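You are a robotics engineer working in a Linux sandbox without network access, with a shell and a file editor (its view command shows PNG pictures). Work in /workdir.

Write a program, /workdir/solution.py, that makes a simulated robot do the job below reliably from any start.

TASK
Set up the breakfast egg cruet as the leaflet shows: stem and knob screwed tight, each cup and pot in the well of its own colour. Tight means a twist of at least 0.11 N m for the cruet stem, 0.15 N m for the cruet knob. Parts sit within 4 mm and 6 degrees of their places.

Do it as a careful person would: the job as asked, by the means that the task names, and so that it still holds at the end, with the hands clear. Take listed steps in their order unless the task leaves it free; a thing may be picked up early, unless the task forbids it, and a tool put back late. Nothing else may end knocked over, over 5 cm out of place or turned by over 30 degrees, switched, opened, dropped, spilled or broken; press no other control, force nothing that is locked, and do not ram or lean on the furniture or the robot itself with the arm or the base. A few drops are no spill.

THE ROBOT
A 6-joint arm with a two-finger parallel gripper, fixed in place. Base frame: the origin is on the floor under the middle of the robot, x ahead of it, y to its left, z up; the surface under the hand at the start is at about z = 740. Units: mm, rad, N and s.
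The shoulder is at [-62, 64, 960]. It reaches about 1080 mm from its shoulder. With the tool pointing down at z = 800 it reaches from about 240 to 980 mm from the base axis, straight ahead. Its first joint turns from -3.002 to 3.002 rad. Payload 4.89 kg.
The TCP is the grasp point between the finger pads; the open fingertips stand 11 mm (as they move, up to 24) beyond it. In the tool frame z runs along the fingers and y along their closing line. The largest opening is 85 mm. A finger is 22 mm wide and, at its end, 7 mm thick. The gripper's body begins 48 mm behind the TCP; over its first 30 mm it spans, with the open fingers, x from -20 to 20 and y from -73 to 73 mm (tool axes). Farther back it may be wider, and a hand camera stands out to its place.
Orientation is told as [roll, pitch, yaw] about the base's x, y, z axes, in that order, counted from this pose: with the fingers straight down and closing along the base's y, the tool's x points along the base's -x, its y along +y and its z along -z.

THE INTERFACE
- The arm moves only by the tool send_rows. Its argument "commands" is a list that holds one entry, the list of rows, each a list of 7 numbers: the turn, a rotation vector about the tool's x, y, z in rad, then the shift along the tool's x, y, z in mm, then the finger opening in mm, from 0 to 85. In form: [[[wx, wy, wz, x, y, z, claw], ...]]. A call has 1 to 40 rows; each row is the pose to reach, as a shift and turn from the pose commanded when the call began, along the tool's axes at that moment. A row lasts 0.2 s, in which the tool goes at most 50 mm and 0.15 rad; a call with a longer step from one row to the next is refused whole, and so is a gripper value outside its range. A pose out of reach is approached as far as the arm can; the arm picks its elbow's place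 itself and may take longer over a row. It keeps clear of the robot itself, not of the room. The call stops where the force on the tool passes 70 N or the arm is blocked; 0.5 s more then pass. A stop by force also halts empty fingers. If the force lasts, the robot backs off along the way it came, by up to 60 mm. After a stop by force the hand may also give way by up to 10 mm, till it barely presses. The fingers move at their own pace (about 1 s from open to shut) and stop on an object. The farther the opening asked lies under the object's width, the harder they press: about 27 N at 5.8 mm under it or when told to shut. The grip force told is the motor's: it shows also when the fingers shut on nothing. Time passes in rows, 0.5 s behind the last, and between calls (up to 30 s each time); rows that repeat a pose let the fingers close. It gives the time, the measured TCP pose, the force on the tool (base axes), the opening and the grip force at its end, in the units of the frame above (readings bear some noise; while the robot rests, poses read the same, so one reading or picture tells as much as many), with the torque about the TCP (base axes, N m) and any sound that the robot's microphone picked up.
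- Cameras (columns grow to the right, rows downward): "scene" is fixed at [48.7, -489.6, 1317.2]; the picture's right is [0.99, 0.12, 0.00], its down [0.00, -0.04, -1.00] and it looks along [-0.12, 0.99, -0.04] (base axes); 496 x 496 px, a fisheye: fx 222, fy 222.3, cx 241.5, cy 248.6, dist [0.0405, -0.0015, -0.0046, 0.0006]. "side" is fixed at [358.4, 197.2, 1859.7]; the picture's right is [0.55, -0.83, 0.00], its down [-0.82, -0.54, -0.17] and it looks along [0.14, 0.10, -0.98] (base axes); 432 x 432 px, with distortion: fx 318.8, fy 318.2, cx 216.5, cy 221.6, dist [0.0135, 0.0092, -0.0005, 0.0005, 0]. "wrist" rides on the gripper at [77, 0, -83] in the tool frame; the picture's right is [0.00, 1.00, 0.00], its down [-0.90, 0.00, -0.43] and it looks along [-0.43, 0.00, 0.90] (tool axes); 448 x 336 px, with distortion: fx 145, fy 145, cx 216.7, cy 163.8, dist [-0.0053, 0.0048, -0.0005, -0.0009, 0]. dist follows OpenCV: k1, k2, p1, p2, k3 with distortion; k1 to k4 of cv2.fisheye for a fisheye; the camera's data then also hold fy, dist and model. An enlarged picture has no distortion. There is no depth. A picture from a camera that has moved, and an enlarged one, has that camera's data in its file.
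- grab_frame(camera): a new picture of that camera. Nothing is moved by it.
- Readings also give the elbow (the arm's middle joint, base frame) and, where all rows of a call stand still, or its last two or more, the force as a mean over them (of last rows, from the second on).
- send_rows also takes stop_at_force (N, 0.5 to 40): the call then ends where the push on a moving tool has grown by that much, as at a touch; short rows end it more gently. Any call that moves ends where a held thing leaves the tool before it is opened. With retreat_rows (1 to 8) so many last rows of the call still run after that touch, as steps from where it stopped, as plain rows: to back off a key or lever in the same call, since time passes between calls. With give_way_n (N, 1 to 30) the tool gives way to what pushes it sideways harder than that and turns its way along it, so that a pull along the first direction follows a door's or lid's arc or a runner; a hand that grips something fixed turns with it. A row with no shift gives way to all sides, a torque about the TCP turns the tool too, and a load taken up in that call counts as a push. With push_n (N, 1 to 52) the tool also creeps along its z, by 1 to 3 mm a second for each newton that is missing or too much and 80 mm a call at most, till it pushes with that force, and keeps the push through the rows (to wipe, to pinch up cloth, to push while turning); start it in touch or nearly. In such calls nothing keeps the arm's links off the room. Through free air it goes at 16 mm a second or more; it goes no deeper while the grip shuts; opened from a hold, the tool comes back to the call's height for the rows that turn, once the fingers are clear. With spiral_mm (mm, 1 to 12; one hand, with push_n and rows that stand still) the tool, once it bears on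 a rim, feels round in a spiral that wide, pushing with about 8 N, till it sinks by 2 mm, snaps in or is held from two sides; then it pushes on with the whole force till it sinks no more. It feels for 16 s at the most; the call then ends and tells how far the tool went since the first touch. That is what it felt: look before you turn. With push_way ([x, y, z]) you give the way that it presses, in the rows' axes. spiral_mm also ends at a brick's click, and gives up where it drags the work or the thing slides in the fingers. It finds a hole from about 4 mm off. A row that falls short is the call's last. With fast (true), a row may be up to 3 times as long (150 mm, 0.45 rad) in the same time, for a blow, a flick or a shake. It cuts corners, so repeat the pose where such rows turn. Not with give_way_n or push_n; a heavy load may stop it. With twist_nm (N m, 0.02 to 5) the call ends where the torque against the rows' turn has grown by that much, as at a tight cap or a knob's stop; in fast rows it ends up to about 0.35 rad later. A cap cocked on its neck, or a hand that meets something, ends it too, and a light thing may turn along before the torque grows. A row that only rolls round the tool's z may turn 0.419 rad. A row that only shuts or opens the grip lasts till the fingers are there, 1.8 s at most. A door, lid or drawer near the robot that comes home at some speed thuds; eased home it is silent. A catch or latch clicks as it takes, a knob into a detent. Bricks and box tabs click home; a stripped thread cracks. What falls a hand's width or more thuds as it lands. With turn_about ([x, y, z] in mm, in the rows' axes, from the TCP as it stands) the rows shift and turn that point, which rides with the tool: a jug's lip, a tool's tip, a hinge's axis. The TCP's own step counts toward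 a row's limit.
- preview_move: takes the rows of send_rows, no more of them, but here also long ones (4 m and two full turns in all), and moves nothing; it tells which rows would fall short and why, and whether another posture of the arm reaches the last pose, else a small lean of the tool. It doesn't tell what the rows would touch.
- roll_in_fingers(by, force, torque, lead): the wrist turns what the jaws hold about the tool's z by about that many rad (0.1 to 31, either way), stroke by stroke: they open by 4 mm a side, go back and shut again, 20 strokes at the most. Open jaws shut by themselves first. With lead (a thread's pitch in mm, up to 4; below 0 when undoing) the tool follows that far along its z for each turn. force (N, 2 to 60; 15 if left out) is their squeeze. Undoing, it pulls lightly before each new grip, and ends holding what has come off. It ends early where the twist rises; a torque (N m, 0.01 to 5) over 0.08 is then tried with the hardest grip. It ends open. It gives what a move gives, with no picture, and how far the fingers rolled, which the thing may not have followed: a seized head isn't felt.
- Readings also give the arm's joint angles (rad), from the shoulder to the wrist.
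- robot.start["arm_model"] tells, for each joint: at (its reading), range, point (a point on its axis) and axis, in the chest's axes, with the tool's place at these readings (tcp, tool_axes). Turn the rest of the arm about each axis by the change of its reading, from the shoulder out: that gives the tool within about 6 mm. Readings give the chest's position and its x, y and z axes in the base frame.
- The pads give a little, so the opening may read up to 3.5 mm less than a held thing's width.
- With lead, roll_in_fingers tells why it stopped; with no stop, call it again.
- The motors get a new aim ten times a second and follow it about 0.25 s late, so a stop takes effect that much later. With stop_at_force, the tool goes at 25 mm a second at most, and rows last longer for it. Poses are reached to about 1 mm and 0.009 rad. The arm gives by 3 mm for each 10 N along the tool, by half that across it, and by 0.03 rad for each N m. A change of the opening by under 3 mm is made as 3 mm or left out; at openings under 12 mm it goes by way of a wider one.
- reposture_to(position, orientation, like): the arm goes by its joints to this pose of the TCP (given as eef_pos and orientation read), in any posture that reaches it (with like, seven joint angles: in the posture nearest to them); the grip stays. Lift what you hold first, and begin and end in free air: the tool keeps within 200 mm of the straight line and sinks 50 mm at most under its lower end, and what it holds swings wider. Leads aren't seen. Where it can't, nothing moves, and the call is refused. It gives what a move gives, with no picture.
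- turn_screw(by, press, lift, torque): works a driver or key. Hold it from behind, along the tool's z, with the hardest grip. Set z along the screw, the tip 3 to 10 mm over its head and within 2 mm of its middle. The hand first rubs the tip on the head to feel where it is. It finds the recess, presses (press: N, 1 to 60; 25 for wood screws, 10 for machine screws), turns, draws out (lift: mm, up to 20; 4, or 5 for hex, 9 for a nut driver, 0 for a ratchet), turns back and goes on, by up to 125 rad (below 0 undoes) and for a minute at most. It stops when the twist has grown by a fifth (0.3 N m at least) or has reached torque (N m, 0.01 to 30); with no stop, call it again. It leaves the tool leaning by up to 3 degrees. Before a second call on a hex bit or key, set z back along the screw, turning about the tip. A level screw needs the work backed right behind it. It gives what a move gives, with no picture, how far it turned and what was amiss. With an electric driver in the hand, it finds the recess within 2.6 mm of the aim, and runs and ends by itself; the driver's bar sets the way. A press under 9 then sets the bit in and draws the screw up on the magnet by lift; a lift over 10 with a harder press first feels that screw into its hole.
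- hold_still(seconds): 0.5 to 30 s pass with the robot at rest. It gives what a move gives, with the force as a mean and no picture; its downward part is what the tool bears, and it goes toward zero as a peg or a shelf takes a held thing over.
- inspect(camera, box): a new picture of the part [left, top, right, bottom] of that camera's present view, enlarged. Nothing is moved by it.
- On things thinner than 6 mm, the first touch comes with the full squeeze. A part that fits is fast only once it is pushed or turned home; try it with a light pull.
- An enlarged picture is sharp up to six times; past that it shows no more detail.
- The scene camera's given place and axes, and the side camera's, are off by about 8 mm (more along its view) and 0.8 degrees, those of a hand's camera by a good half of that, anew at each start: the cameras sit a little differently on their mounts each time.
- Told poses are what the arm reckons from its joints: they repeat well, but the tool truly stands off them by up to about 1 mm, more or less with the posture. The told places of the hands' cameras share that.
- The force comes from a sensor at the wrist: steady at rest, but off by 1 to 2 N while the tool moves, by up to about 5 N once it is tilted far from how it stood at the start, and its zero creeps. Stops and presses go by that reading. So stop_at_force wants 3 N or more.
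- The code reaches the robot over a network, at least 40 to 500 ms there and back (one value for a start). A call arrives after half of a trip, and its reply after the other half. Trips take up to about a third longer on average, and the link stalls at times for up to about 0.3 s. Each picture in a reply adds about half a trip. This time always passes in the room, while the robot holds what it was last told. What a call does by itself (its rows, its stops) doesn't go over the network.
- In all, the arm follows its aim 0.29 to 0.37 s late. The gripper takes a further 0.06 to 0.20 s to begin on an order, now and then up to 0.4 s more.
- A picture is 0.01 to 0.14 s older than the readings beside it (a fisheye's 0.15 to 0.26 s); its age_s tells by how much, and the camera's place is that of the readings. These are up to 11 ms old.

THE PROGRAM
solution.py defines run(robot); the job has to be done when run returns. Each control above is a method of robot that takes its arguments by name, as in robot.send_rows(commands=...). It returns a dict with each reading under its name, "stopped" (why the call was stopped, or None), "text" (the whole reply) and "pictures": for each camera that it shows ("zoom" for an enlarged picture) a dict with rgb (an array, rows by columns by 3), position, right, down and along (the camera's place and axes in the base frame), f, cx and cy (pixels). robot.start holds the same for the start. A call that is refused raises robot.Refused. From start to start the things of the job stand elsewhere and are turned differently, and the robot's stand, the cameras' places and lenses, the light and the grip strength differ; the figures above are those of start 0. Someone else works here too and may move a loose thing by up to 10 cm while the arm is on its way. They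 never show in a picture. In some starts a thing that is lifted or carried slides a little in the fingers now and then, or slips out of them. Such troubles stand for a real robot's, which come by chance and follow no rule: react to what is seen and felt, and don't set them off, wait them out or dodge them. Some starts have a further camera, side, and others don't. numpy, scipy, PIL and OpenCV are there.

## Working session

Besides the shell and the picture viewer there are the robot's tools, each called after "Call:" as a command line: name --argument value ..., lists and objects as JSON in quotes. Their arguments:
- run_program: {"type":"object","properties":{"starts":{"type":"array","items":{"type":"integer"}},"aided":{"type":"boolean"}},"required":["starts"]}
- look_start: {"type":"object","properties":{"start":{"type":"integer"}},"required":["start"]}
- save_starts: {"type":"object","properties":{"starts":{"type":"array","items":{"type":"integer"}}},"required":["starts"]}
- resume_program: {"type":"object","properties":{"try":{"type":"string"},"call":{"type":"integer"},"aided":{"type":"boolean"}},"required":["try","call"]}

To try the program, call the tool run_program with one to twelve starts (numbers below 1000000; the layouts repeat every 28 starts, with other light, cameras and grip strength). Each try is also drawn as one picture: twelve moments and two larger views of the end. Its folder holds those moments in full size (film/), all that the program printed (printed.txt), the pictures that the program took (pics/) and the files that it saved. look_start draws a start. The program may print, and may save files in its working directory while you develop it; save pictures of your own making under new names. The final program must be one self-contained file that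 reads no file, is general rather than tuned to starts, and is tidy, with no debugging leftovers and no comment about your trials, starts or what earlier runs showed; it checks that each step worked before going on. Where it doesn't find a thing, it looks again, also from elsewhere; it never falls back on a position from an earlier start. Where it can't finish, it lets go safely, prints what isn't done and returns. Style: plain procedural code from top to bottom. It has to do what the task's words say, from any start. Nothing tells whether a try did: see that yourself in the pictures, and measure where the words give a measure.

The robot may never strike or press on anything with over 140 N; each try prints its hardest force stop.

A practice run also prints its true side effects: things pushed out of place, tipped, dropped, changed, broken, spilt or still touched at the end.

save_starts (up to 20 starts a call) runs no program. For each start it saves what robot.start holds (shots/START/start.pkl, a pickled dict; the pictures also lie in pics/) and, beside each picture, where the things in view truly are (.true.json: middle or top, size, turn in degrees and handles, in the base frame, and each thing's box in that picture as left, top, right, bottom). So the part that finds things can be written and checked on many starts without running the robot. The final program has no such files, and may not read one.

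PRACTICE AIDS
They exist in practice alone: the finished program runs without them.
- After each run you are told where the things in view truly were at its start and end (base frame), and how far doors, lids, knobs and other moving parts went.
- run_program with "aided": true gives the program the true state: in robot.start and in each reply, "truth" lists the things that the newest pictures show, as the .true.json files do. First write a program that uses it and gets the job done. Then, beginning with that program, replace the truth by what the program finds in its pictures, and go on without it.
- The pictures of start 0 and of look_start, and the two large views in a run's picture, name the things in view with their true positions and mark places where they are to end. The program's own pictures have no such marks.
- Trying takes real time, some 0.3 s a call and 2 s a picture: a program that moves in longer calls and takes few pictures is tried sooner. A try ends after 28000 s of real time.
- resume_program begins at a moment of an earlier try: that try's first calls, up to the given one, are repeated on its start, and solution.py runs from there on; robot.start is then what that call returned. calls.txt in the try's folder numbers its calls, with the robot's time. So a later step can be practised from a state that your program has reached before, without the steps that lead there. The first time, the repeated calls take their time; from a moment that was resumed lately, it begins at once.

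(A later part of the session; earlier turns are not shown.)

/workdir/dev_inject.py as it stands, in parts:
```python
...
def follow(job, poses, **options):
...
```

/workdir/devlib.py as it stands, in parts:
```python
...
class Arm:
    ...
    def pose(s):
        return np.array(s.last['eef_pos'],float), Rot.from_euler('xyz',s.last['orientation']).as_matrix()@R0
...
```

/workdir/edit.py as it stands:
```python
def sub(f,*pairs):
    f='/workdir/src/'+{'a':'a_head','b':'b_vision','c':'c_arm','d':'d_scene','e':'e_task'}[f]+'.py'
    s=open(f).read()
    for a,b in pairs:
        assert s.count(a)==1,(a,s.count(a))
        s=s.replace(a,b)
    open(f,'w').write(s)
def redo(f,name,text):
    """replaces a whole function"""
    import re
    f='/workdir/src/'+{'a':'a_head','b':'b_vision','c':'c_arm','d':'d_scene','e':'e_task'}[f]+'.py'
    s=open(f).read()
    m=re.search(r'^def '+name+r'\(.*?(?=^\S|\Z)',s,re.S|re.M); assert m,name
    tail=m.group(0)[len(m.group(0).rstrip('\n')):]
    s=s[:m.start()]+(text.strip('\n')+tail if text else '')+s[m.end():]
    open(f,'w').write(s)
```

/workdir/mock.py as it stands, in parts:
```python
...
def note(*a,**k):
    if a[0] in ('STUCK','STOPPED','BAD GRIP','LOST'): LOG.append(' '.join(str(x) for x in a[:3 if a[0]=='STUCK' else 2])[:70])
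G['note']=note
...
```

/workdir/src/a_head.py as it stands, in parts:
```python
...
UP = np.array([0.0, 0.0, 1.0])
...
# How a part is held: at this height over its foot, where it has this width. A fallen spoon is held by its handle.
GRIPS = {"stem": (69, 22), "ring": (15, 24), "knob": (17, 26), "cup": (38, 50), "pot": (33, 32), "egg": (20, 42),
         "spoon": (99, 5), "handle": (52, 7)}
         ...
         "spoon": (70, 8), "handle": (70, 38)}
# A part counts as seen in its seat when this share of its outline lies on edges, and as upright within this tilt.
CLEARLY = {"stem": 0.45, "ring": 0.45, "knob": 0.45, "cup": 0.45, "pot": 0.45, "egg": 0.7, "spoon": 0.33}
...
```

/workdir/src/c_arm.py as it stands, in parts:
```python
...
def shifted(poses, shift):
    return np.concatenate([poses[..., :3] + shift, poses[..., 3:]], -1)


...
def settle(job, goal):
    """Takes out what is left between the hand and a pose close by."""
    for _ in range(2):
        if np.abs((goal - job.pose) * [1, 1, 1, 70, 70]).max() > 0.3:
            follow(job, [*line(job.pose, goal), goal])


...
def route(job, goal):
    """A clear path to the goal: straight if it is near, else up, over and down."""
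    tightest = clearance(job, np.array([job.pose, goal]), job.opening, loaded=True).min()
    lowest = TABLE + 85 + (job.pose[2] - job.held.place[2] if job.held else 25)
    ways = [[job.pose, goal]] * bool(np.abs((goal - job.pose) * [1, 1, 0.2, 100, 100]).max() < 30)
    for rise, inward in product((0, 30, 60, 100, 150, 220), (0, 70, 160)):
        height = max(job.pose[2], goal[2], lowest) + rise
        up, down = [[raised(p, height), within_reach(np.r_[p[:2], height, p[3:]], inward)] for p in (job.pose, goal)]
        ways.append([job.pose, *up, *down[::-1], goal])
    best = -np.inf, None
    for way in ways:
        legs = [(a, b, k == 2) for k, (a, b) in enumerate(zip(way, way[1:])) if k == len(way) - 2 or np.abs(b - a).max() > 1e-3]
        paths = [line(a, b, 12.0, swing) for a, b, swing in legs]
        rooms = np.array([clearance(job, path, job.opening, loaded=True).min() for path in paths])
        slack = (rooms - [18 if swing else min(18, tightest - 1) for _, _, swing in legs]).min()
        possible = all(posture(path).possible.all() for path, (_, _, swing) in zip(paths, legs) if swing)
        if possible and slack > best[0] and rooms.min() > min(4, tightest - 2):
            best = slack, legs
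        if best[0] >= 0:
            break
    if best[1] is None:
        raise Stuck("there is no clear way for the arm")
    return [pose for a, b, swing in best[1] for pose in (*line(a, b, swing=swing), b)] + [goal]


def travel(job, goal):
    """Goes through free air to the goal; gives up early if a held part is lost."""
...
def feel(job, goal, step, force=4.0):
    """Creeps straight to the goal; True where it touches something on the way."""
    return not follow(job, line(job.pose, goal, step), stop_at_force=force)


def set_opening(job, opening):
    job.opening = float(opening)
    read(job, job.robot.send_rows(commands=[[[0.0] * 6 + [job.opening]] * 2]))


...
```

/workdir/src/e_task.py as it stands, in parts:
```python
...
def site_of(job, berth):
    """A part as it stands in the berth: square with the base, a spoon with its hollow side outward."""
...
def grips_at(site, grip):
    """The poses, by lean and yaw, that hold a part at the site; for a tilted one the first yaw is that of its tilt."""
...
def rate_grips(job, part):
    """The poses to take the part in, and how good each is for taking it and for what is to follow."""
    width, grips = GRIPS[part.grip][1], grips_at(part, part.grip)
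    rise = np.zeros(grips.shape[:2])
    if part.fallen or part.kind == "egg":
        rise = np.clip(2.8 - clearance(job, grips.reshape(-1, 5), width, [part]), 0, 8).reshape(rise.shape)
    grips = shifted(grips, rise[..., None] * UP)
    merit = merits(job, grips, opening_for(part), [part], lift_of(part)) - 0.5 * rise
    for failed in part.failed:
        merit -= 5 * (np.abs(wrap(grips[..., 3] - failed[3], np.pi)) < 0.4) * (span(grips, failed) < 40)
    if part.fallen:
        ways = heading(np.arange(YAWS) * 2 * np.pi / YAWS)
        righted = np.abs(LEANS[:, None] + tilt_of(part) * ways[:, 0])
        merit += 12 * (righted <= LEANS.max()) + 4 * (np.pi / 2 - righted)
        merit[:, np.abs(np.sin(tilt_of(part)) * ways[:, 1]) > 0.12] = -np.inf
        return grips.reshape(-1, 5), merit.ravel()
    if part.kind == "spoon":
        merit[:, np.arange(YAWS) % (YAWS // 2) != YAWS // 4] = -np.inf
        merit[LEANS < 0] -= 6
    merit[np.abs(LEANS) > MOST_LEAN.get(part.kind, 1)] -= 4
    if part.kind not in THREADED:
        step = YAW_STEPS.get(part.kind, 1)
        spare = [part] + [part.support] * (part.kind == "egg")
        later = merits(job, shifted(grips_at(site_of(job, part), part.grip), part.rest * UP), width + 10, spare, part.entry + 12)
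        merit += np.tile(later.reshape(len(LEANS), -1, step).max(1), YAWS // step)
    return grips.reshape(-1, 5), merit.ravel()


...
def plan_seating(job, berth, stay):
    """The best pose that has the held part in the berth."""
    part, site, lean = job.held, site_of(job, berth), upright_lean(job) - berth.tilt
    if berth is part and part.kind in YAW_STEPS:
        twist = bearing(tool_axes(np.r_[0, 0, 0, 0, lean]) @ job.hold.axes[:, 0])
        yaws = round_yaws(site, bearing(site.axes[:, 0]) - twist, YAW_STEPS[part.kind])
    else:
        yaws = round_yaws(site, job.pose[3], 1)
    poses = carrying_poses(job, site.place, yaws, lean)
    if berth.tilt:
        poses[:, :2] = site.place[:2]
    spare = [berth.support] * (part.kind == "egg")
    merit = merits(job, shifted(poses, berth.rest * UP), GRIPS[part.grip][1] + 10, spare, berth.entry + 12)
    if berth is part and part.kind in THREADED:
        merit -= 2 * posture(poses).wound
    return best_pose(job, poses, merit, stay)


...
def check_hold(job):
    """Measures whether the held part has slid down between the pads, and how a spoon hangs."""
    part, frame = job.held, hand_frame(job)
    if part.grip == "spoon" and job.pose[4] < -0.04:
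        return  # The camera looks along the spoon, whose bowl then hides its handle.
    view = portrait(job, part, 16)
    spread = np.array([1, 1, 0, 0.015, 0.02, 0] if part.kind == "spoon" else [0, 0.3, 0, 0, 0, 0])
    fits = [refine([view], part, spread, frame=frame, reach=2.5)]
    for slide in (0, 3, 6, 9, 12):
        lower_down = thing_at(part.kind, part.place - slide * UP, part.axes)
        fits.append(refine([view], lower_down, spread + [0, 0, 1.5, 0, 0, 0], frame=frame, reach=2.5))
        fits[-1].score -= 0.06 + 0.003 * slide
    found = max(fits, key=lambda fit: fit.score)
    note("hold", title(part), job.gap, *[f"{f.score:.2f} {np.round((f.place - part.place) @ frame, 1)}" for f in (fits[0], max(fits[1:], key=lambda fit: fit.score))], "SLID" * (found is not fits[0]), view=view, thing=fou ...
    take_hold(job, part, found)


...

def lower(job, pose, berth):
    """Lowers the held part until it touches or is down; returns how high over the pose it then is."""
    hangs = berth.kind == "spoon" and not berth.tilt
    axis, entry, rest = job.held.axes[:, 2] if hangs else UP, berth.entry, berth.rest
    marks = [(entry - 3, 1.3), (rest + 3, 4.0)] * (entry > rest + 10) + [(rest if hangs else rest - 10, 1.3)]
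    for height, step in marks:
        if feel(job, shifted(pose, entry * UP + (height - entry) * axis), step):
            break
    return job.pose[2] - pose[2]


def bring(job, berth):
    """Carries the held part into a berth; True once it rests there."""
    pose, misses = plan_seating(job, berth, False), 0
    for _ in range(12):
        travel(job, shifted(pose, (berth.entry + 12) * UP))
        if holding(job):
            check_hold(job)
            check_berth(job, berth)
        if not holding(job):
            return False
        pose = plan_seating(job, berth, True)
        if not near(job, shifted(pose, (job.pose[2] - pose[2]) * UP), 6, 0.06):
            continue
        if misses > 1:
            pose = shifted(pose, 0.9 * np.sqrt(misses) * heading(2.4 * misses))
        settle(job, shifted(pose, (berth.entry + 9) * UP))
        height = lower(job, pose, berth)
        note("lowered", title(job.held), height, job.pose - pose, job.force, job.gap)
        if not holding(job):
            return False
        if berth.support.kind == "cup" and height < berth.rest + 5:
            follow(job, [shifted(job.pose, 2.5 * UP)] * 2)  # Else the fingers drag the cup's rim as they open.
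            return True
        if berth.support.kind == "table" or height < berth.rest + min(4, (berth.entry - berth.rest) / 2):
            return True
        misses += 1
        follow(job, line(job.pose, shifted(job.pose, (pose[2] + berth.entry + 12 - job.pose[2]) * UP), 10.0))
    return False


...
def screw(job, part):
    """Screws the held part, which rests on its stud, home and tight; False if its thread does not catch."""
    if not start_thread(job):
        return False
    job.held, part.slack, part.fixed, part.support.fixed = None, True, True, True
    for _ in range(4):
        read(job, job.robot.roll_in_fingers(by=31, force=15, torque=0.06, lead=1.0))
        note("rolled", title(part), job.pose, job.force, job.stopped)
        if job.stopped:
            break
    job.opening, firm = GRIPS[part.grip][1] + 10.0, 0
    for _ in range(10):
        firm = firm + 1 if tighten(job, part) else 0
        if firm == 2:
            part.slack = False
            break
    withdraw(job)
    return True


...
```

```bash
cd /workdir && cat > /tmp/e5.py <<'EOF'
from edit import *
sub('a',
('"knob": (17, 26), "cup": (38, 50)','"knob": (13, 26), "cup": (31, 50)'),
('''# A part counts as seen''','''# A carried part stops this far over where it enters its seat, since it may have slid down in the fingers.
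HOVER = 30
# A part counts as seen'''))
sub('c',
('''        slack = (rooms - [18 if swing else min(18, tightest - 1) for _, _, swing in legs]).min()
''','''        slack = (rooms - [wanted if swing else min(18, tightest - 1) for _, _, swing in legs]).min()
'''),
('''    best = -np.inf, None
''','''    best, wanted = (-np.inf, None), HOVER + 5 if job.held else 18
'''))
sub('e',
("spare, part.entry + 12)","spare, part.entry + HOVER)"),
("spare, berth.entry + 12)","spare, berth.entry + HOVER)"),
("for slide in (0, 3, 6, 9, 12):","for slide in range(0, 25, 3):"),
("        travel(job, shifted(pose, (berth.entry + 12) * UP))\n","        travel(job, shifted(pose, (berth.entry + HOVER) * UP))\n"),
("        settle(job, shifted(pose, (berth.entry + 9) * UP))\n",""),
('''        if berth.support.kind == "cup" and height < berth.rest + 5:
            follow(job, [shifted(job.pose, 2.5 * UP)] * 2)  # Else the fingers drag the cup's rim as they open.
            return True
        if berth.support.kind == "table" or height < berth.rest + min(4, (berth.entry - berth.rest) / 2):
            return True
''','''        if height < max(berth.rest + min(4, (berth.entry - berth.rest) / 2), berth.entry - 25) or berth.support.kind == "table":
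            if berth.support.kind == "cup":
                follow(job, [shifted(job.pose, 2.5 * UP)] * 2)  # Else the fingers drag the cup's rim as they open.
            return True
'''),
("(pose[2] + berth.entry + 12 - job.pose[2])","(pose[2] + berth.entry + HOVER - job.pose[2])"),
('''    job.held, part.slack, part.fixed, part.support.fixed = None, True, True, True
''','''    job.held, part.slack, part.fixed, part.support.fixed = None, True, True, True
    slid = job.pose[2] - grips_at(site_of(job, part), part.grip)[0, 0, 2] - 4
    if slid > 3:
        set_opening(job, GRIPS[part.grip][1] + 10)
        settle(job, shifted(job.pose, -slid * UP))
'''),
)
redo('e','lower','''
def lower(job, pose, berth):
    """Lowers the held part until it touches or is down; returns how high over the pose it then is."""
    hangs = berth.kind == "spoon" and not berth.tilt
    axis, entry, rest = job.held.axes[:, 2] if hangs else UP, berth.entry, berth.rest
    if not feel(job, shifted(pose, (entry + 7) * UP), 4.0):
        settle(job, shifted(pose, (entry + 7) * UP))
        marks = [(entry - 3, 1.3), (rest + 3, 4.0)] * (entry > rest + 10) + [(rest if hangs else rest - 10, 1.3)]
        for height, step in marks:
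            if feel(job, shifted(pose, entry * UP + (height - entry) * axis), step):
                break
    return job.pose[2] - pose[2]
''')
EOF
PYTHONPATH=/workdir python3 /tmp/e5.py; grep -h "lowered egg" runs/018*/log.txt | cut -c1-60 | head -12
sed -i "s/if a\[0\] in ('STUCK','STOPPED','BAD GRIP','LOST')/if a[0]=='best' and a[1]<0: LOG.append('m%.0f\/%.0f'%(a[1],np.degrees(a[2][4])))\n    if a[0] in ('STUCK','STOPPED','BAD GRIP','LOST')/" mock.py
export OMP_NUM_THREADS=1 OPENBLAS_NUM_THREADS=1; (python3 mock.py 0 $(seq 0 2 27) > /tmp/m1.txt 2>&1 &); timeout 570 python3 mock.py 0 $(seq 1 2 27) > /tmp/m2.txt 2>&1; cat /tmp/m1.txt /tmp/m2.txt | sort -n | cut -c1-250
```

```text
c81 t166 lowered egg 3.84 [ 0.23 -0.11  3.84 -0.   -0.  ] [ 
c85 t162 lowered egg 4.51 [-0.48 -0.41  4.51  0.    0.  ] [0
c79 t157 lowered egg 2.95 [-0.34 -0.34  2.95  0.   -0.  ] [ 
c81 t155 lowered egg 3.67 [-0.42  0.09  3.67  0.    0.  ] [0
c82 t204 lowered egg 3.70 [-0.05 -0.35  3.7   0.   -0.  ] [ 
c82 t173 lowered egg 4.11 [-0.41  0.21  4.11  0.    0.  ] [0
c77 t168 lowered egg 3.83 [-0.    0.28  3.83  0.   -0.  ] [ 
c84 t179 lowered egg 3.34 [0.19 0.32 3.34 0.   0.  ] [-0.3  
0  tries [1, 1, 1, 1, 1, 1, 1, 1, 1, 1, 1, 1, 1, 1, 1, 1, 1] rows 2162 53s
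The cruet is set up.
The cruet is set up.
The cruet is set up.
The cruet is set up.
The cruet is set up.
The cruet is set up.
The cruet is set up.
The cruet is set up.
The cruet is set up.
The cruet is set up.
The cruet is set up.
The cruet is set up.
The cruet is set up.
The cruet is set up.
The cruet is set up.
The cruet is set up.
The cruet is set up.
The cruet is set up.
The cruet is set up.
The cruet is set up.
The cruet is set up.
The cruet is set up.
The cruet is set up.
1  tries [1, 1, 1, 1, 1, 1, 1, 1, 1, 1, 1, 1, 1, 1, 1, 1, 1] rows 2158 53s
2  tries [1, 1, 1, 1, 1, 1, 1, 1, 1, 1, 1, 1, 1, 1, 1, 1, 1] rows 2158 42s
3  tries [1, 1, 1, 1, 1, 1, 1, 1, 1, 1, 1, 1, 1, 1, 1, 1, 1] rows 2066 47s
4  tries [1, 1, 1, 1, 1, 1, 1, 1, 1, 1, 1, 1, 1, 1, 1, 1, 1] rows 2151 47s
5  tries [1, 1, 1, 1, 1, 1, 1, 1, 1, 1, 1, 1, 1, 1, 1, 1, 1] rows 2182 46s
6  tries [1, 1, 1, 1, 1, 1, 1, 1, 1, 1, 1, 1, 1, 1, 1, 1, 1] rows 2158 48s
7  tries [1, 1, 2, 1, 1, 1, 1, 1, 1, 1, 1, 1, 1, 1, 1, 1, 1] rows 2195 54s
8  tries [1, 2, 1, 1, 1, 1, 1, 1, 1, 1, 1, 1, 1, 1, 1, 1, 1] rows 2234 43s
9  tries [1, 1, 1, 1, 1, 1, 1, 1, 1, 1, 1, 1, 1, 1, 1, 1, 1] rows 2120 52s
10  tries [2, 2, 1, 1, 1, 1, 1, 1, 1, 1, 1, 1, 1, 1, 1, 1, 1] rows 2371 47s
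11  tries [1, 1, 2, 1, 1, 1, 1, 1, 1, 1, 1, 1, 1, 1, 1, 1, 1] rows 2216 47s
12  tries [1, 1, 1, 1, 1, 1, 1, 1, 1, 1, 1, 1, 1, 1, 1, 1, 1] rows 2129 53s
13  tries [1, 1, 1, 1, 1, 1, 1, 1, 1, 1, 1, 1, 1, 1, 1, 1, 1] rows 2128 51s
14  tries [1, 1, 2, 1, 1, 1, 1, 1, 1, 1, 1, 1, 1, 1, 1, 1, 1] rows 2285 42s
15  tries [1, 1, 1, 1, 1, 1, 1, 1, 1, 1, 1, 1, 1, 1, 1, 1, 1] rows 2203 54s
16  tries [1, 1, 1, 1, 1, 1, 1, 1, 1, 1, 1, 1, 1, 1, 1, 1, 1] rows 2186 51s
17  tries [1, 1, 1, 1, 1, 1, 1, 1, 1, 1, 1, 1, 1, 1, 1, 1, 1] rows 2172 46s
18 m-10/-40 m-10/-40 m-5/-40 m-5/-40 m-0/32 m-0/32 tries [1, 1, 1, 1, 1, 1, 1, 1, 1, 1, 1, 1, 1, 1, 1, 1, 1] rows 2117 40s
19  tries [2, 1, 1, 1, 1, 1, 1, 1, 1, 1, 1, 1, 1, 1, 1, 1, 1] rows 2260 52s
20  tries [1, 1, 2, 1, 1, 1, 1, 1, 1, 1, 1, 1, 1, 1, 1, 1, 1] rows 2216 50s
21  tries [1, 1, 1, 1, 1, 1, 1, 1, 1, 1, 1, 1, 1, 1, 1, 1, 1] rows 2158 51s
22  tries [1, 1, 2, 1, 1, 1, 1, 1, 1, 1, 1, 1, 1, 1, 1, 1, 1] rows 2206 50s
```

```bash
cd /workdir && ls && wc -l src/*.py && cat build.py && cat dev_inject.py && cat /tmp/m1.txt /tmp/m2.txt 2>/dev/null | tail -30
```

```text
__pycache__
build.py
c0.npy
calib_dev.py
dev_drop.py
dev_inject.py
dev_preview.py
dev_survey.py
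dev_twist.py
devlib.py
devtail.py
dv.py
edit.py
eggs.py
ev.py
lg.sh
mock.py
pics
rect.py
runs
score.py
sheet.py
shots
slides.py
solution.py
src
src_014
src_018
start0
t1.py
t10.py
t11.py
t12.py
t13.py
t14.py
t15.py
t16.py
t17.py
t18.py
t19.py
t2.py
t3.py
t4.py
t5.py
t6.py
t7.py
t8.py
t9.py
truth.py
v
vw.py
vw2.py
   88 src/a_head.py
  297 src/b_vision.py
  254 src/c_arm.py
  262 src/d_scene.py
  632 src/e_task.py
 1533 total
import glob,sys,re
src=''.join(open(f).read() for f in sorted(glob.glob('/workdir/src/*.py')))
if sys.argv[1:2]==['final']:
    src=''.join(l for l in src.splitlines(True) if not l.lstrip().startswith('note('))
else:
    src+=open('/workdir/devtail.py').read()
    for f in sys.argv[1:]: src+=open(f).read()
compile(src,'solution.py','exec')
open('/workdir/solution.py','w').write(src)
print(len(src.splitlines()),'lines')


# drops made by opening the fingers, to test the recovery
_follow, _plan, _DROPS = follow, {}, 4


def follow(job, poses, **options):
    part = job.held
    if part and job.opening == 0 and abs(job.gap - GRIPS[part.grip][1]) < 3:
        if not _plan:
            rng = _S.rng = np.random.default_rng(int(abs(job.base.place[0]) * 100))
            for k in rng.permutation(17)[:_DROPS]:
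                _plan[k] = rng.choice(["lift", "travel", "lower"], p=[0.2, 0.7, 0.1])
            note("plan", str(_plan))
        k = job.parts.index(part)
        phase = {12.0: "lift", 4.0: "lower", None: "travel"}[options.get("stop_at_force")]
        if _plan.get(k) == phase and (phase != "travel" or len(poses) > 8 and len(poses) != 45):
            _plan[k] = None
            n = int(_S.rng.uniform(0.3 if phase == "lift" else 0.05, 0.95 if phase != "lower" else 0.4) * len(poses))
            if n > 10:
                _follow(job, poses[:n - 10], **options)
            batch = np.array(poses[max(0, n - 10):n + (3 if phase == "travel" else 1)])
            rows = np.c_[Rotation.from_matrix(job.axes.T @ tool_axes(batch)).as_rotvec(), (batch[:, :3] - job.pose[:3]) @ job.axes, np.zeros(len(batch))]
            if phase == "travel":
                rows[-3:, 6] = GRIPS[part.grip][1] + 16.0
            read(job, job.robot.send_rows(commands=[rows.tolist()], **options))
            if phase != "travel":
                set_opening(job, GRIPS[part.grip][1] + 10)
                _follow(job, line(job.pose, shifted(job.pose, 45 * UP), 10.0))
            read(job, job.robot.hold_still(seconds=1.0))
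            set_opening(job, 0)
            note("INJECTED", phase, title(part), part.place, job.gap)
            job.stopped = "the held thing left the tool"
            return False
    return _follow(job, poses, **options)
The cruet is set up.
16  tries [1, 1, 1, 1, 1, 1, 1, 1, 1, 1, 1, 1, 1, 1, 1, 1, 1] rows 2186 51s
The cruet is set up.
18 m-10/-40 m-10/-40 m-5/-40 m-5/-40 m-0/32 m-0/32 tries [1, 1, 1, 1, 1, 1, 1, 1, 1, 1, 1, 1, 1, 1, 1, 1, 1] rows 2117 40s
The cruet is set up.
20  tries [1, 1, 2, 1, 1, 1, 1, 1, 1, 1, 1, 1, 1, 1, 1, 1, 1] rows 2216 50s
The cruet is set up.
22  tries [1, 1, 2, 1, 1, 1, 1, 1, 1, 1, 1, 1, 1, 1, 1, 1, 1] rows 2206 50s
The cruet is set up.
1  tries [1, 1, 1, 1, 1, 1, 1, 1, 1, 1, 1, 1, 1, 1, 1, 1, 1] rows 2158 53s
The cruet is set up.
3  tries [1, 1, 1, 1, 1, 1, 1, 1, 1, 1, 1, 1, 1, 1, 1, 1, 1] rows 2066 47s
The cruet is set up.
5  tries [1, 1, 1, 1, 1, 1, 1, 1, 1, 1, 1, 1, 1, 1, 1, 1, 1] rows 2182 46s
The cruet is set up.
7  tries [1, 1, 2, 1, 1, 1, 1, 1, 1, 1, 1, 1, 1, 1, 1, 1, 1] rows 2195 54s
The cruet is set up.
9  tries [1, 1, 1, 1, 1, 1, 1, 1, 1, 1, 1, 1, 1, 1, 1, 1, 1] rows 2120 52s
The cruet is set up.
11  tries [1, 1, 2, 1, 1, 1, 1, 1, 1, 1, 1, 1, 1, 1, 1, 1, 1] rows 2216 47s
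The cruet is set up.
13  tries [1, 1, 1, 1, 1, 1, 1, 1, 1, 1, 1, 1, 1, 1, 1, 1, 1] rows 2128 51s
The cruet is set up.
15  tries [1, 1, 1, 1, 1, 1, 1, 1, 1, 1, 1, 1, 1, 1, 1, 1, 1] rows 2203 54s
The cruet is set up.
17  tries [1, 1, 1, 1, 1, 1, 1, 1, 1, 1, 1, 1, 1, 1, 1, 1, 1] rows 2172 46s
The cruet is set up.
19  tries [2, 1, 1, 1, 1, 1, 1, 1, 1, 1, 1, 1, 1, 1, 1, 1, 1] rows 2260 52s
The cruet is set up.
21  tries [1, 1, 1, 1, 1, 1, 1, 1, 1, 1, 1, 1, 1, 1, 1, 1, 1] rows 2158 51s
```

```bash
cd /workdir && cat src/a_head.py src/b_vision.py
```

```text
"""Sets up the egg cruet in the leaflet's order: stem, spoon ring, knob, cups, pots, eggs, spoons.

All seeing is done with the hand camera, which is first calibrated on the base's painted wells.
Things are found by fitting their outlines to the edges in pictures. Units: mm, rad, N.
"""
from functools import lru_cache
from itertools import permutations, product

import cv2
import numpy as np
from scipy.optimize import least_squares
from scipy.spatial.transform import Rotation

TABLE = 740.0
UP = np.array([0.0, 0.0, 1.0])
LEVEL = np.eye(3)
SHOULDER = np.array([60.0, 0.0, 960.0])

# Sizes of the cruet. A profile lists (radius, height) from a part's foot to its top.
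DECK = 18.0
WELL_FLOOR = 10.0
CUP_WELLS = [(58, -50), (58, 50), (-58, 50), (-58, -50)]
POT_WELLS = [(-116, 0), (116, 0)]
RING_HOLES = [(34, 0), (0, 34), (-34, 0), (0, -34)]
RACK_HOLES = [(-81, 0), (-27, 0), (27, 0), (81, 0)]
PROFILES = {
    "stem": [(0, 0), (14, 0), (14, 4.5), (8, 13.5), (6.8, 60), (11, 64), (11, 90), (3, 90), (3, 119.5), (0, 119.5)],
    "ring": [(0, 0), (43, 0), (43, 7.5), (12, 7.5), (12, 19.5), (0, 19.5)],
    "knob": [(0, 0), (9.2, 0), (8, 8), (13, 12), (13, 24), (12, 26), (6, 30), (0, 30)],
    "cup": [(0, 0), (17, 0), (17, 8), (11, 14), (11, 16), (19, 23), (23.5, 30), (25, 36), (25, 46), (0, 46)],
    "pot": [(0, 0), (16, 0), (16, 53.6), (9, 60), (0, 60)],
    "egg": [(0, 0), (7, 0), (13, 4), (18, 10), (20.7, 17), (21.5, 24), (20.5, 32), (17.5, 41), (13, 49),
            (7, 54), (0, 55.5)],
    "spoon": [(0, 0), (3.5, 0), (3.5, 70), (6.5, 70), (6.5, 80.5), (3, 86), (0, 86)],
}
# Where a part shows its own colour: between two heights, at a share of its radius.
SKINS = {"stem": (10, 85, 0.5), "ring": (6, 7, 0.8), "knob": (14, 26, 0.7), "cup": (36, 45, 0.5),
         "pot": (5, 30, 0.9), "egg": (18, 42, 0.7), "spoon": (5, 65, 0.5)}
# The tilt (rad) of a part that has fallen over; the ring can only lean on something.
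FALLEN = {"stem": 1.6, "ring": 0.37, "knob": 1.57, "cup": 1.31, "pot": 1.57, "egg": 1.68, "spoon": 1.52}
# A colour is (brightness against the picture, red against green, blue against green); see colour_at.
COLOURS = {"red": (-0.35, 0.76, -0.16), "yellow": (-0.2, 0.13, -0.85), "green": (-0.3, -0.45, -0.46),
           "blue": (-0.27, -0.53, 0.42), "white": (0.08, 0.01, -0.04), "black": (-0.42, -0.12, 0.1),
           "steel": (-0.1, 0.0, 0.0), "wood": (-0.15, 0.33, -0.51), "shell": (0.05, 0.24, -0.32)}
# The parts in the leaflet's order.
PARTS = [("stem", "steel"), ("ring", "wood"), ("knob", "white"), ("cup", "red"), ("cup", "yellow"), ("cup", "green"),
         ("cup", "blue"), ("pot", "white"), ("pot", "black")] + [("egg", "shell")] * 4 + [("spoon", "steel")] * 4
# How a part is held: at this height over its foot, where it has this width. A fallen spoon is held by its handle.
GRIPS = {"stem": (69, 22), "ring": (15, 24), "knob": (13, 26), "cup": (31, 50), "pot": (33, 32), "egg": (20, 42),
         "spoon": (99, 5), "handle": (52, 7)}
# Heights over a part's final place: where it enters its seat, and where it is let go or screwing begins.
# A spoon slides the last bit by itself, since the knob leaves the fingers no room to open farther down.
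SEATS = {"stem": (12, 4), "ring": (30, 0), "knob": (10, 6.6), "cup": (8, 0), "pot": (8, 0), "egg": (12, 4),
         "spoon": (70, 8), "handle": (70, 38)}
# A carried part stops this far over where it enters its seat, since it may have slid down in the fingers.
HOVER = 30
# A part counts as seen in its seat when this share of its outline lies on edges, and as upright within this tilt.
CLEARLY = {"stem": 0.45, "ring": 0.45, "knob": 0.45, "cup": 0.45, "pot": 0.45, "egg": 0.7, "spoon": 0.33}
UPRIGHT = 0.095
# A part that the hand holds with more lean than this (rad) is first stood down and taken afresh.
MOST_LEAN = {"stem": 0.03, "knob": 0.03, "ring": 0.6}
# The threaded parts, and the twist (N m) that they are given: well over what the task asks for.
THREADED = ("stem", "knob")
TWIST = 0.26
# The hand's leans and yaws that are tried. A part that is not round fits its seat at every so many of these yaws.
LEANS = np.radians(sorted(range(-52, 53, 4), key=abs))
YAWS = 48
YAW_STEPS = {"ring": YAWS // 4, "spoon": YAWS}
# Furniture as blocks: (middle along its x, half length, half width, margin, height). A wall stands behind the leaflet.
BLOCKS = {
    "base": [(0, 99, 39, 46, DECK), (0, 0, 0, 3, 30)],
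    "tray": [(0, 54, 54, 16, 18)],
    "rack": [(0, 105, 16, 0, 84), (-103, 2, 30, 0, 84), (103, 2, 30, 0, 84), (0, 105, 30, 0, 6)],
    "leaflet": [(95 + 9.1 * k, 95 - 9.1 * k, 212, 0, 33 * (k + 1)) for k in range(8)] + [(290, 100, 2000, 0, 2000)],
}
# The attempts that a part is given.
TRIES = 10


class Record:
    """A bag of named values."""

    def __init__(self, **values):
        vars(self).update(values)


class Stuck(Exception):
    """A step that could not be done."""


# ---------------------------------------------------------------- geometry

def unit(v):
    return v / np.maximum(np.linalg.norm(v, axis=-1, keepdims=True), 1e-9)


def turn(rotvec):
    return Rotation.from_rotvec(rotvec).as_matrix()


def heading(angle):
    return np.stack([np.cos(angle), np.sin(angle), np.zeros_like(angle, dtype=float)], -1)


def bearing(v):
    return np.arctan2(v[..., 1], v[..., 0])


def wrap(angle, period=2 * np.pi):
    return (angle + period / 2) % period - period / 2


def span(a, b):
    """Horizontal distance."""
    return np.linalg.norm((a - b)[..., :2], axis=-1)


def thing_at(kind, place, axes=LEVEL):
    return Record(kind=kind, place=np.array(place, float), axes=axes, score=0.0, lost=False)


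def others(job, *spared):
    """The things whose places are known, without the spared ones."""
    return [thing for thing in job.things if thing not in spared and not thing.lost]


def on(thing, x, y, z):
    """A point of the thing's own frame."""
    return thing.place + thing.axes @ np.array([x, y, z], float)


def middle_of(part):
    return on(part, 0, 0, PROFILES[part.kind][-1][1] / 2)


def tilt_of(part):
    return np.arccos(min(1.0, part.axes[2, 2]))


def upright(axes):
    return turn(bearing(axes[:, 0]) * UP)


def foot_height(kind, tilt):
    """How high the middle of its foot is when a part rests on a level top at this tilt."""
    radii, heights = np.array(PROFILES[kind]).T
    return (radii * abs(np.sin(tilt)) - heights * np.cos(tilt)).max()


def grid(centre, radius, step):
    """Level points round a centre."""
    ticks = np.arange(-(radius // step), radius // step + 1) * step
    x, y = [m.ravel() for m in np.meshgrid(ticks, ticks)]
    return centre + np.column_stack([x, y, 0 * x])[np.hypot(x, y) <= radius]


# ---------------------------------------------------------------- outlines
# An outline is an array of rows (point, tangent) in a thing's own frame.

def circle(centre, radius, spacing):
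    out = heading(np.linspace(0, 2 * np.pi, max(12, int(2 * np.pi * radius / spacing)), endpoint=False))
    return np.hstack([np.asarray(centre, float) + radius * out, np.cross(UP, out)])


def polygon(corners, spacing):
    corners = np.array(corners, float)
    runs = np.roll(corners, -1, 0) - corners
    ends = np.cumsum(np.linalg.norm(runs, axis=1))
    marks = np.arange(spacing / 2, ends[-1], spacing)
    side = np.searchsorted(ends, marks)
    tangents = unit(runs[side])
    return np.hstack([corners[side] + runs[side] - (ends[side] - marks)[:, None] * tangents, tangents])


def slab(half_x, half_y, corner, height, spacing):
    """The top edge of a board with round corners."""
    out = heading(np.add.outer(np.arange(4) * np.pi / 2, np.linspace(0.01, 1.56, 7)).ravel())
    return polygon(np.sign(out) * [half_x - corner, half_y - corner, 0] + corner * out + height * UP, spacing)


def hidden_by(profile, points, eye):
    """Which points a body of revolution, standing at the origin, hides from the eye."""
    radii, heights = np.array(profile[1:-1], float).T
    trail = points[:, None] + unit(eye - points)[:, None] * np.geomspace(1.5, 150, 40)[:, None]
    room = np.interp(trail[..., 2], heights + 1e-3 * np.arange(len(heights)), radii, left=-1, right=-1)
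    return (np.hypot(trail[..., 0], trail[..., 1]) < room - 0.35).any(1)


def revolved(profile, eye, spacing):
    """The silhouette and the creases of a body of revolution that stands at the origin."""
    corners = np.array(profile, float)
    runs = np.diff(corners, axis=0)
    normals = unit(runs[:, ::-1] * [1, -1])
    distance = max(np.hypot(eye[0], eye[1]), 1e-6)
    rows = []
    for start, run, (nr, nz) in zip(corners, runs, normals):
        cosine = (nr * start[0] + nz * (start[1] - eye[2])) / (nr * distance) if nr > 1e-6 else 2
        if abs(cosine) < 1:
            count = max(1, int(np.linalg.norm(run) / spacing))
            along = start + (np.arange(count)[:, None] + 0.5) / count * run
            for out in heading(bearing(eye) + np.arccos(cosine) * np.array([1, -1])):
                tangent = np.tile(unit(run[0] * out + run[1] * UP), (count, 1))
                rows.append(np.hstack([along[:, :1] * out + along[:, 1:] * UP, tangent]))
    for (radius, height), below, above in zip(corners[1:-1], normals[:-1], normals[1:]):
        ring = circle([0, 0, height], radius, spacing)
        out = np.cross(ring[:, 3:], UP)
        faces = [((eye - ring[:, :3]) * (n[0] * out + n[1] * UP)).sum(1) > 0 for n in (below, above)]
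        convex = below[0] * above[1] - below[1] * above[0] > 0
        sharp = below @ above < 0.85
        rows.append(ring[(faces[0] & faces[1] & sharp) | ((faces[0] ^ faces[1]) & convex)])
    return np.vstack(rows)


def bowl(eye, spacing):
    """The rim of a spoon's bowl, which is half an ellipsoid, and the silhouette of its back."""
    middle, size = np.array([0, -2.5, 100]), np.array([11, 5, 16])
    ring = heading(np.linspace(0, 2 * np.pi, 32, endpoint=False))[:, :2]
    across = np.linalg.svd([(eye - middle) / size])[2][1:]
    back = polygon(middle + size * (ring @ across), spacing)
    return np.vstack([polygon(middle + size * (ring @ LEVEL[::2]), spacing), back[back[:, 1] > -1]])


def outline_of(kind, eye, spacing):
    """The edges of a thing that an eye at this place of the thing's frame can see."""
    wells = [circle([*at, DECK], 24.6, spacing) for at in CUP_WELLS]
    wells += [circle([*at, DECK], 22.6, spacing) for at in POT_WELLS]
    if kind == "wells":
        return np.vstack(wells)
    if kind == "base":
        return np.vstack(wells + [slab(145, 85, 46, DECK, 2 * spacing)])
    if kind == "tray":
        dents = [circle([x, y, 18], 20, spacing) for x in (-38, 38) for y in (-38, 38)]
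        return np.vstack(dents + [slab(70, 70, 16, 18, spacing)])
    if kind == "rack":
        foot = slab(105, 30, 1, 4, spacing)
        return np.vstack([slab(105, 15.5, 1, 84, spacing), foot[(foot[:, 1] * eye[1] > 0) | (abs(eye[1]) < 0.3 * eye[2])]])
    if kind == "leaflet":
        return polygon([(0, -211, 0), (0, 211, 0), (146, 211, 263), (146, -211, 263)], spacing)
    if kind == "holes":
        rows = np.vstack([circle([*at, 8], 4.6, spacing / 2) for at in RING_HOLES] + [circle([0, 0, 8], 43, spacing)])
        return rows[~hidden_by(PROFILES["ring"], rows[:, :3], eye)]
    if kind == "head":
        rows = outline_of("spoon", eye, spacing)
        return rows[rows[:, 2] > 69]
    rows = revolved(PROFILES[kind], eye, spacing)
    if kind == "cup" and eye[2] > 46:
        rows = np.vstack([rows, circle([0, 0, 46], 22.5, spacing)])
    if kind == "spoon":
        rows = np.vstack([rows, bowl(eye, spacing)])
    return rows[~hidden_by(PROFILES[kind], rows[:, :3], eye)]


@lru_cache(maxsize=4000)
def rough_outline(kind, way):
    """About sixty outline points, as seen from a direction."""
    rows = outline_of(kind, 350 * unit(np.array(way, float)), 2.0)
    return rows[::max(1, len(rows) // (60 if kind in PROFILES else 120))].astype(np.float32)


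# ---------------------------------------------------------------- pictures

def mount(view, correction):
    """Puts the view's camera at its told place, corrected by (shift, turn) in its own axes."""
    view.eye = view.told_eye + view.told_axes @ correction[:3]
    view.axes = view.told_axes @ turn(correction[3:])
    return view


def project(view, points):
    q = (points - view.eye) @ view.axes
    return q[..., :2] / np.maximum(q[..., 2:], 1.0) * view.f + view.centre


def flatten(view, points, tangents):
    """Picture places of outline points, and the outline's unit normals there."""
    uv = project(view, points)
    return uv, unit(project(view, points + 0.2 * tangents) - uv)[:, ::-1] * [1, -1]


def sample(image, uv):
    flat = uv.reshape(-1, 2).astype(np.float32)
    count = len(flat)
    flat = np.concatenate([flat, np.zeros((1024 - count % 1024, 2), np.float32)]).reshape(-1, 1024, 2)
    values = cv2.remap(image, flat, None, cv2.INTER_LINEAR)
    return values.reshape(-1, *image.shape[2:])[:count].reshape(uv.shape[:-1] + image.shape[2:])


def shows(view, points):
    """Which points are in the picture and not behind a finger."""
    return sample(view.free, project(view, points)) > 250


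def edge_map(view, blur):
    """Per pixel: (cos, sin) of twice an edge's direction, times its clearness, and 1 where the view is free."""
    image = cv2.GaussianBlur(view.rgb.astype(np.float32), (0, 0), blur)
    dx, dy = cv2.Sobel(image, -1, 1, 0) / 8, cv2.Sobel(image, -1, 0, 1) / 8
    xx, xy, yy = (dx * dx).sum(2), (dx * dy).sum(2), (dy * dy).sum(2)
    level = xx + yy + 20 * np.percentile(xx + yy, 25) + (0.015 * image.mean() / blur) ** 2 * 3
    free = (view.free > 250).astype(np.float32)
    return np.dstack([(xx - yy) / level * free, 2 * xy / level * free, free])


def match(view, edges, kind, places, axes):
    """For each place: how well the thing's outline lies on edges (-1 to 1), and the share of it in view."""
    scores, shares = np.zeros(len(places)), np.zeros(len(places))
    ways = np.rint(unit(view.eye - places) @ axes * 5).astype(int)
    codes = (ways + 5) @ [121, 11, 1]
    size = np.array(view.free.shape[::-1]) / 2
    codes[(np.abs(project(view, places) - size) > size * (1.2 if kind in PROFILES else 2)).any(1)] = -1
    for code in np.unique(codes[codes >= 0]):
        group = np.flatnonzero(codes == code)
        rows = rough_outline(kind, tuple(ways[group[0]]))
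        points, tangents = rows[:, :3] @ axes.T, rows[:, 3:] @ axes.T
        nx, ny = flatten(view, places[group].mean(0) + points, tangents)[1].T.astype(np.float32)
        q = ((places[group] - view.eye) @ view.axes).astype(np.float32)[:, None] + (points @ view.axes).astype(np.float32)
        found = sample(edges, q[..., :2] * (view.f / np.maximum(q[..., 2:], 1.0)) + view.centre.astype(np.float32))
        seen = found[..., 2].sum(1)
        scores[group] = (found[..., 0] @ (nx * nx - ny * ny) + found[..., 1] @ (2 * nx * ny)) / np.maximum(seen, 1)
        shares[group] = seen / len(rows)
    return scores, shares


def visible_outline(view, thing, others):
    """Points and tangents of the thing's outline that neither the fingers nor other parts hide."""
    eye = (view.eye - thing.place) @ thing.axes
    rows = outline_of(thing.kind, eye, max(1.0, 3 * np.linalg.norm(eye) / view.f))
    points, tangents = thing.place + rows[:, :3] @ thing.axes.T, rows[:, 3:] @ thing.axes.T
    keep = shows(view, points)
    for other in others:
        if other.kind in PROFILES and 0 < np.linalg.norm(other.place - thing.place) < 250:
            local, eye = (points - other.place) @ other.axes, (view.eye - other.place) @ other.axes
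            keep &= ~hidden_by([(r + 1, h) for r, h in PROFILES[other.kind]], local, eye)
    return points[keep], tangents[keep]


def nearest_edges(view, uv, normals, reach):
    """Signed distance (pixels) along each normal to the best edge nearby, and that edge's weight."""
    image = cv2.GaussianBlur(view.rgb.astype(np.float32), (0, 0), 0.9)
    steps = np.arange(-np.ceil(reach) - 2, np.ceil(reach) + 2.1, 0.25)
    along = normals[:, ::-1] * [1, -1]
    lines = sum(sample(image, (uv + k * along)[:, None] + steps[:, None] * normals[:, None]) for k in (-1, 0, 1)) / 3
    slopes, steps = np.linalg.norm(lines[:, 4:] - lines[:, :-4], axis=2), steps[2:-2]
    peaks = (slopes >= np.roll(slopes, 1, 1)) & (slopes >= np.roll(slopes, -1, 1)) & (np.abs(steps) <= reach)
    merit = peaks * np.sqrt(slopes) * np.exp(-(steps / reach) ** 2)
    best = merit.argmax(1)
    top = slopes[np.arange(len(uv)), best] * (merit.max(1) > 0)
    crest = np.clip(slopes - 0.7 * top[:, None], 0, None) * (np.abs(steps - steps[best, None]) < 1.3)
    return crest @ steps / (crest.sum(1) + 1e-9), top ** 2 / (top ** 2 + (0.04 * image.mean() + 1) ** 2)


def refine(views, thing, spread, others=(), frame=LEVEL, reach=3.0):
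    """A copy of the thing, moved so that its outline lies on the edges; its score is the share that does.

    The spread is the room to move: shifts along the frame's axes, then turns about them.
    """
    thing = Record(**vars(thing))
    spread, moved = np.array(spread, float), np.zeros(6)
    for shrink in (1.0, 0.7, 0.5, 0.35, 0.25):
        slopes, offsets, weights, widths = [], [], [], []
        for view in views:
            points, tangents = visible_outline(view, thing, others)
            if len(points) < 8:
                continue
            uv, normals = flatten(view, points, tangents)
            pixels = max(2.0, shrink * reach * view.f / np.linalg.norm(thing.place - view.eye))
            offset, weight = nearest_edges(view, uv, normals, pixels)
            motions = list(frame.T) + [np.cross(axis, points - thing.place) for axis in frame.T]
            slopes.append(np.column_stack([((project(view, points + 1e-3 * m) - uv) * normals).sum(1) * 1e3
                                           for m in motions]) * spread)
            offsets.append(offset)
            weights.append(weight)
            widths.append(np.full(len(uv), pixels / 3))
        if not slopes:
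            thing.score = 0.0
            return thing
        slopes, offsets, weights, widths = map(np.concatenate, (slopes, offsets, weights, widths))
        step = np.zeros(6)
        for _ in range(6):
            trust = weights / (1 + ((offsets - slopes @ step) / widths) ** 2) ** 2 * 0.3
            step = np.linalg.solve(slopes.T * trust @ slopes + np.eye(6), slopes.T * trust @ offsets - moved)
        moved += step
        thing.place = thing.place + frame @ (step * spread)[:3]
        thing.axes = turn(frame @ (step * spread)[3:]) @ thing.axes
    thing.score = np.mean(weights * (np.abs(offsets - slopes @ step) < 1.2))
    return thing
```

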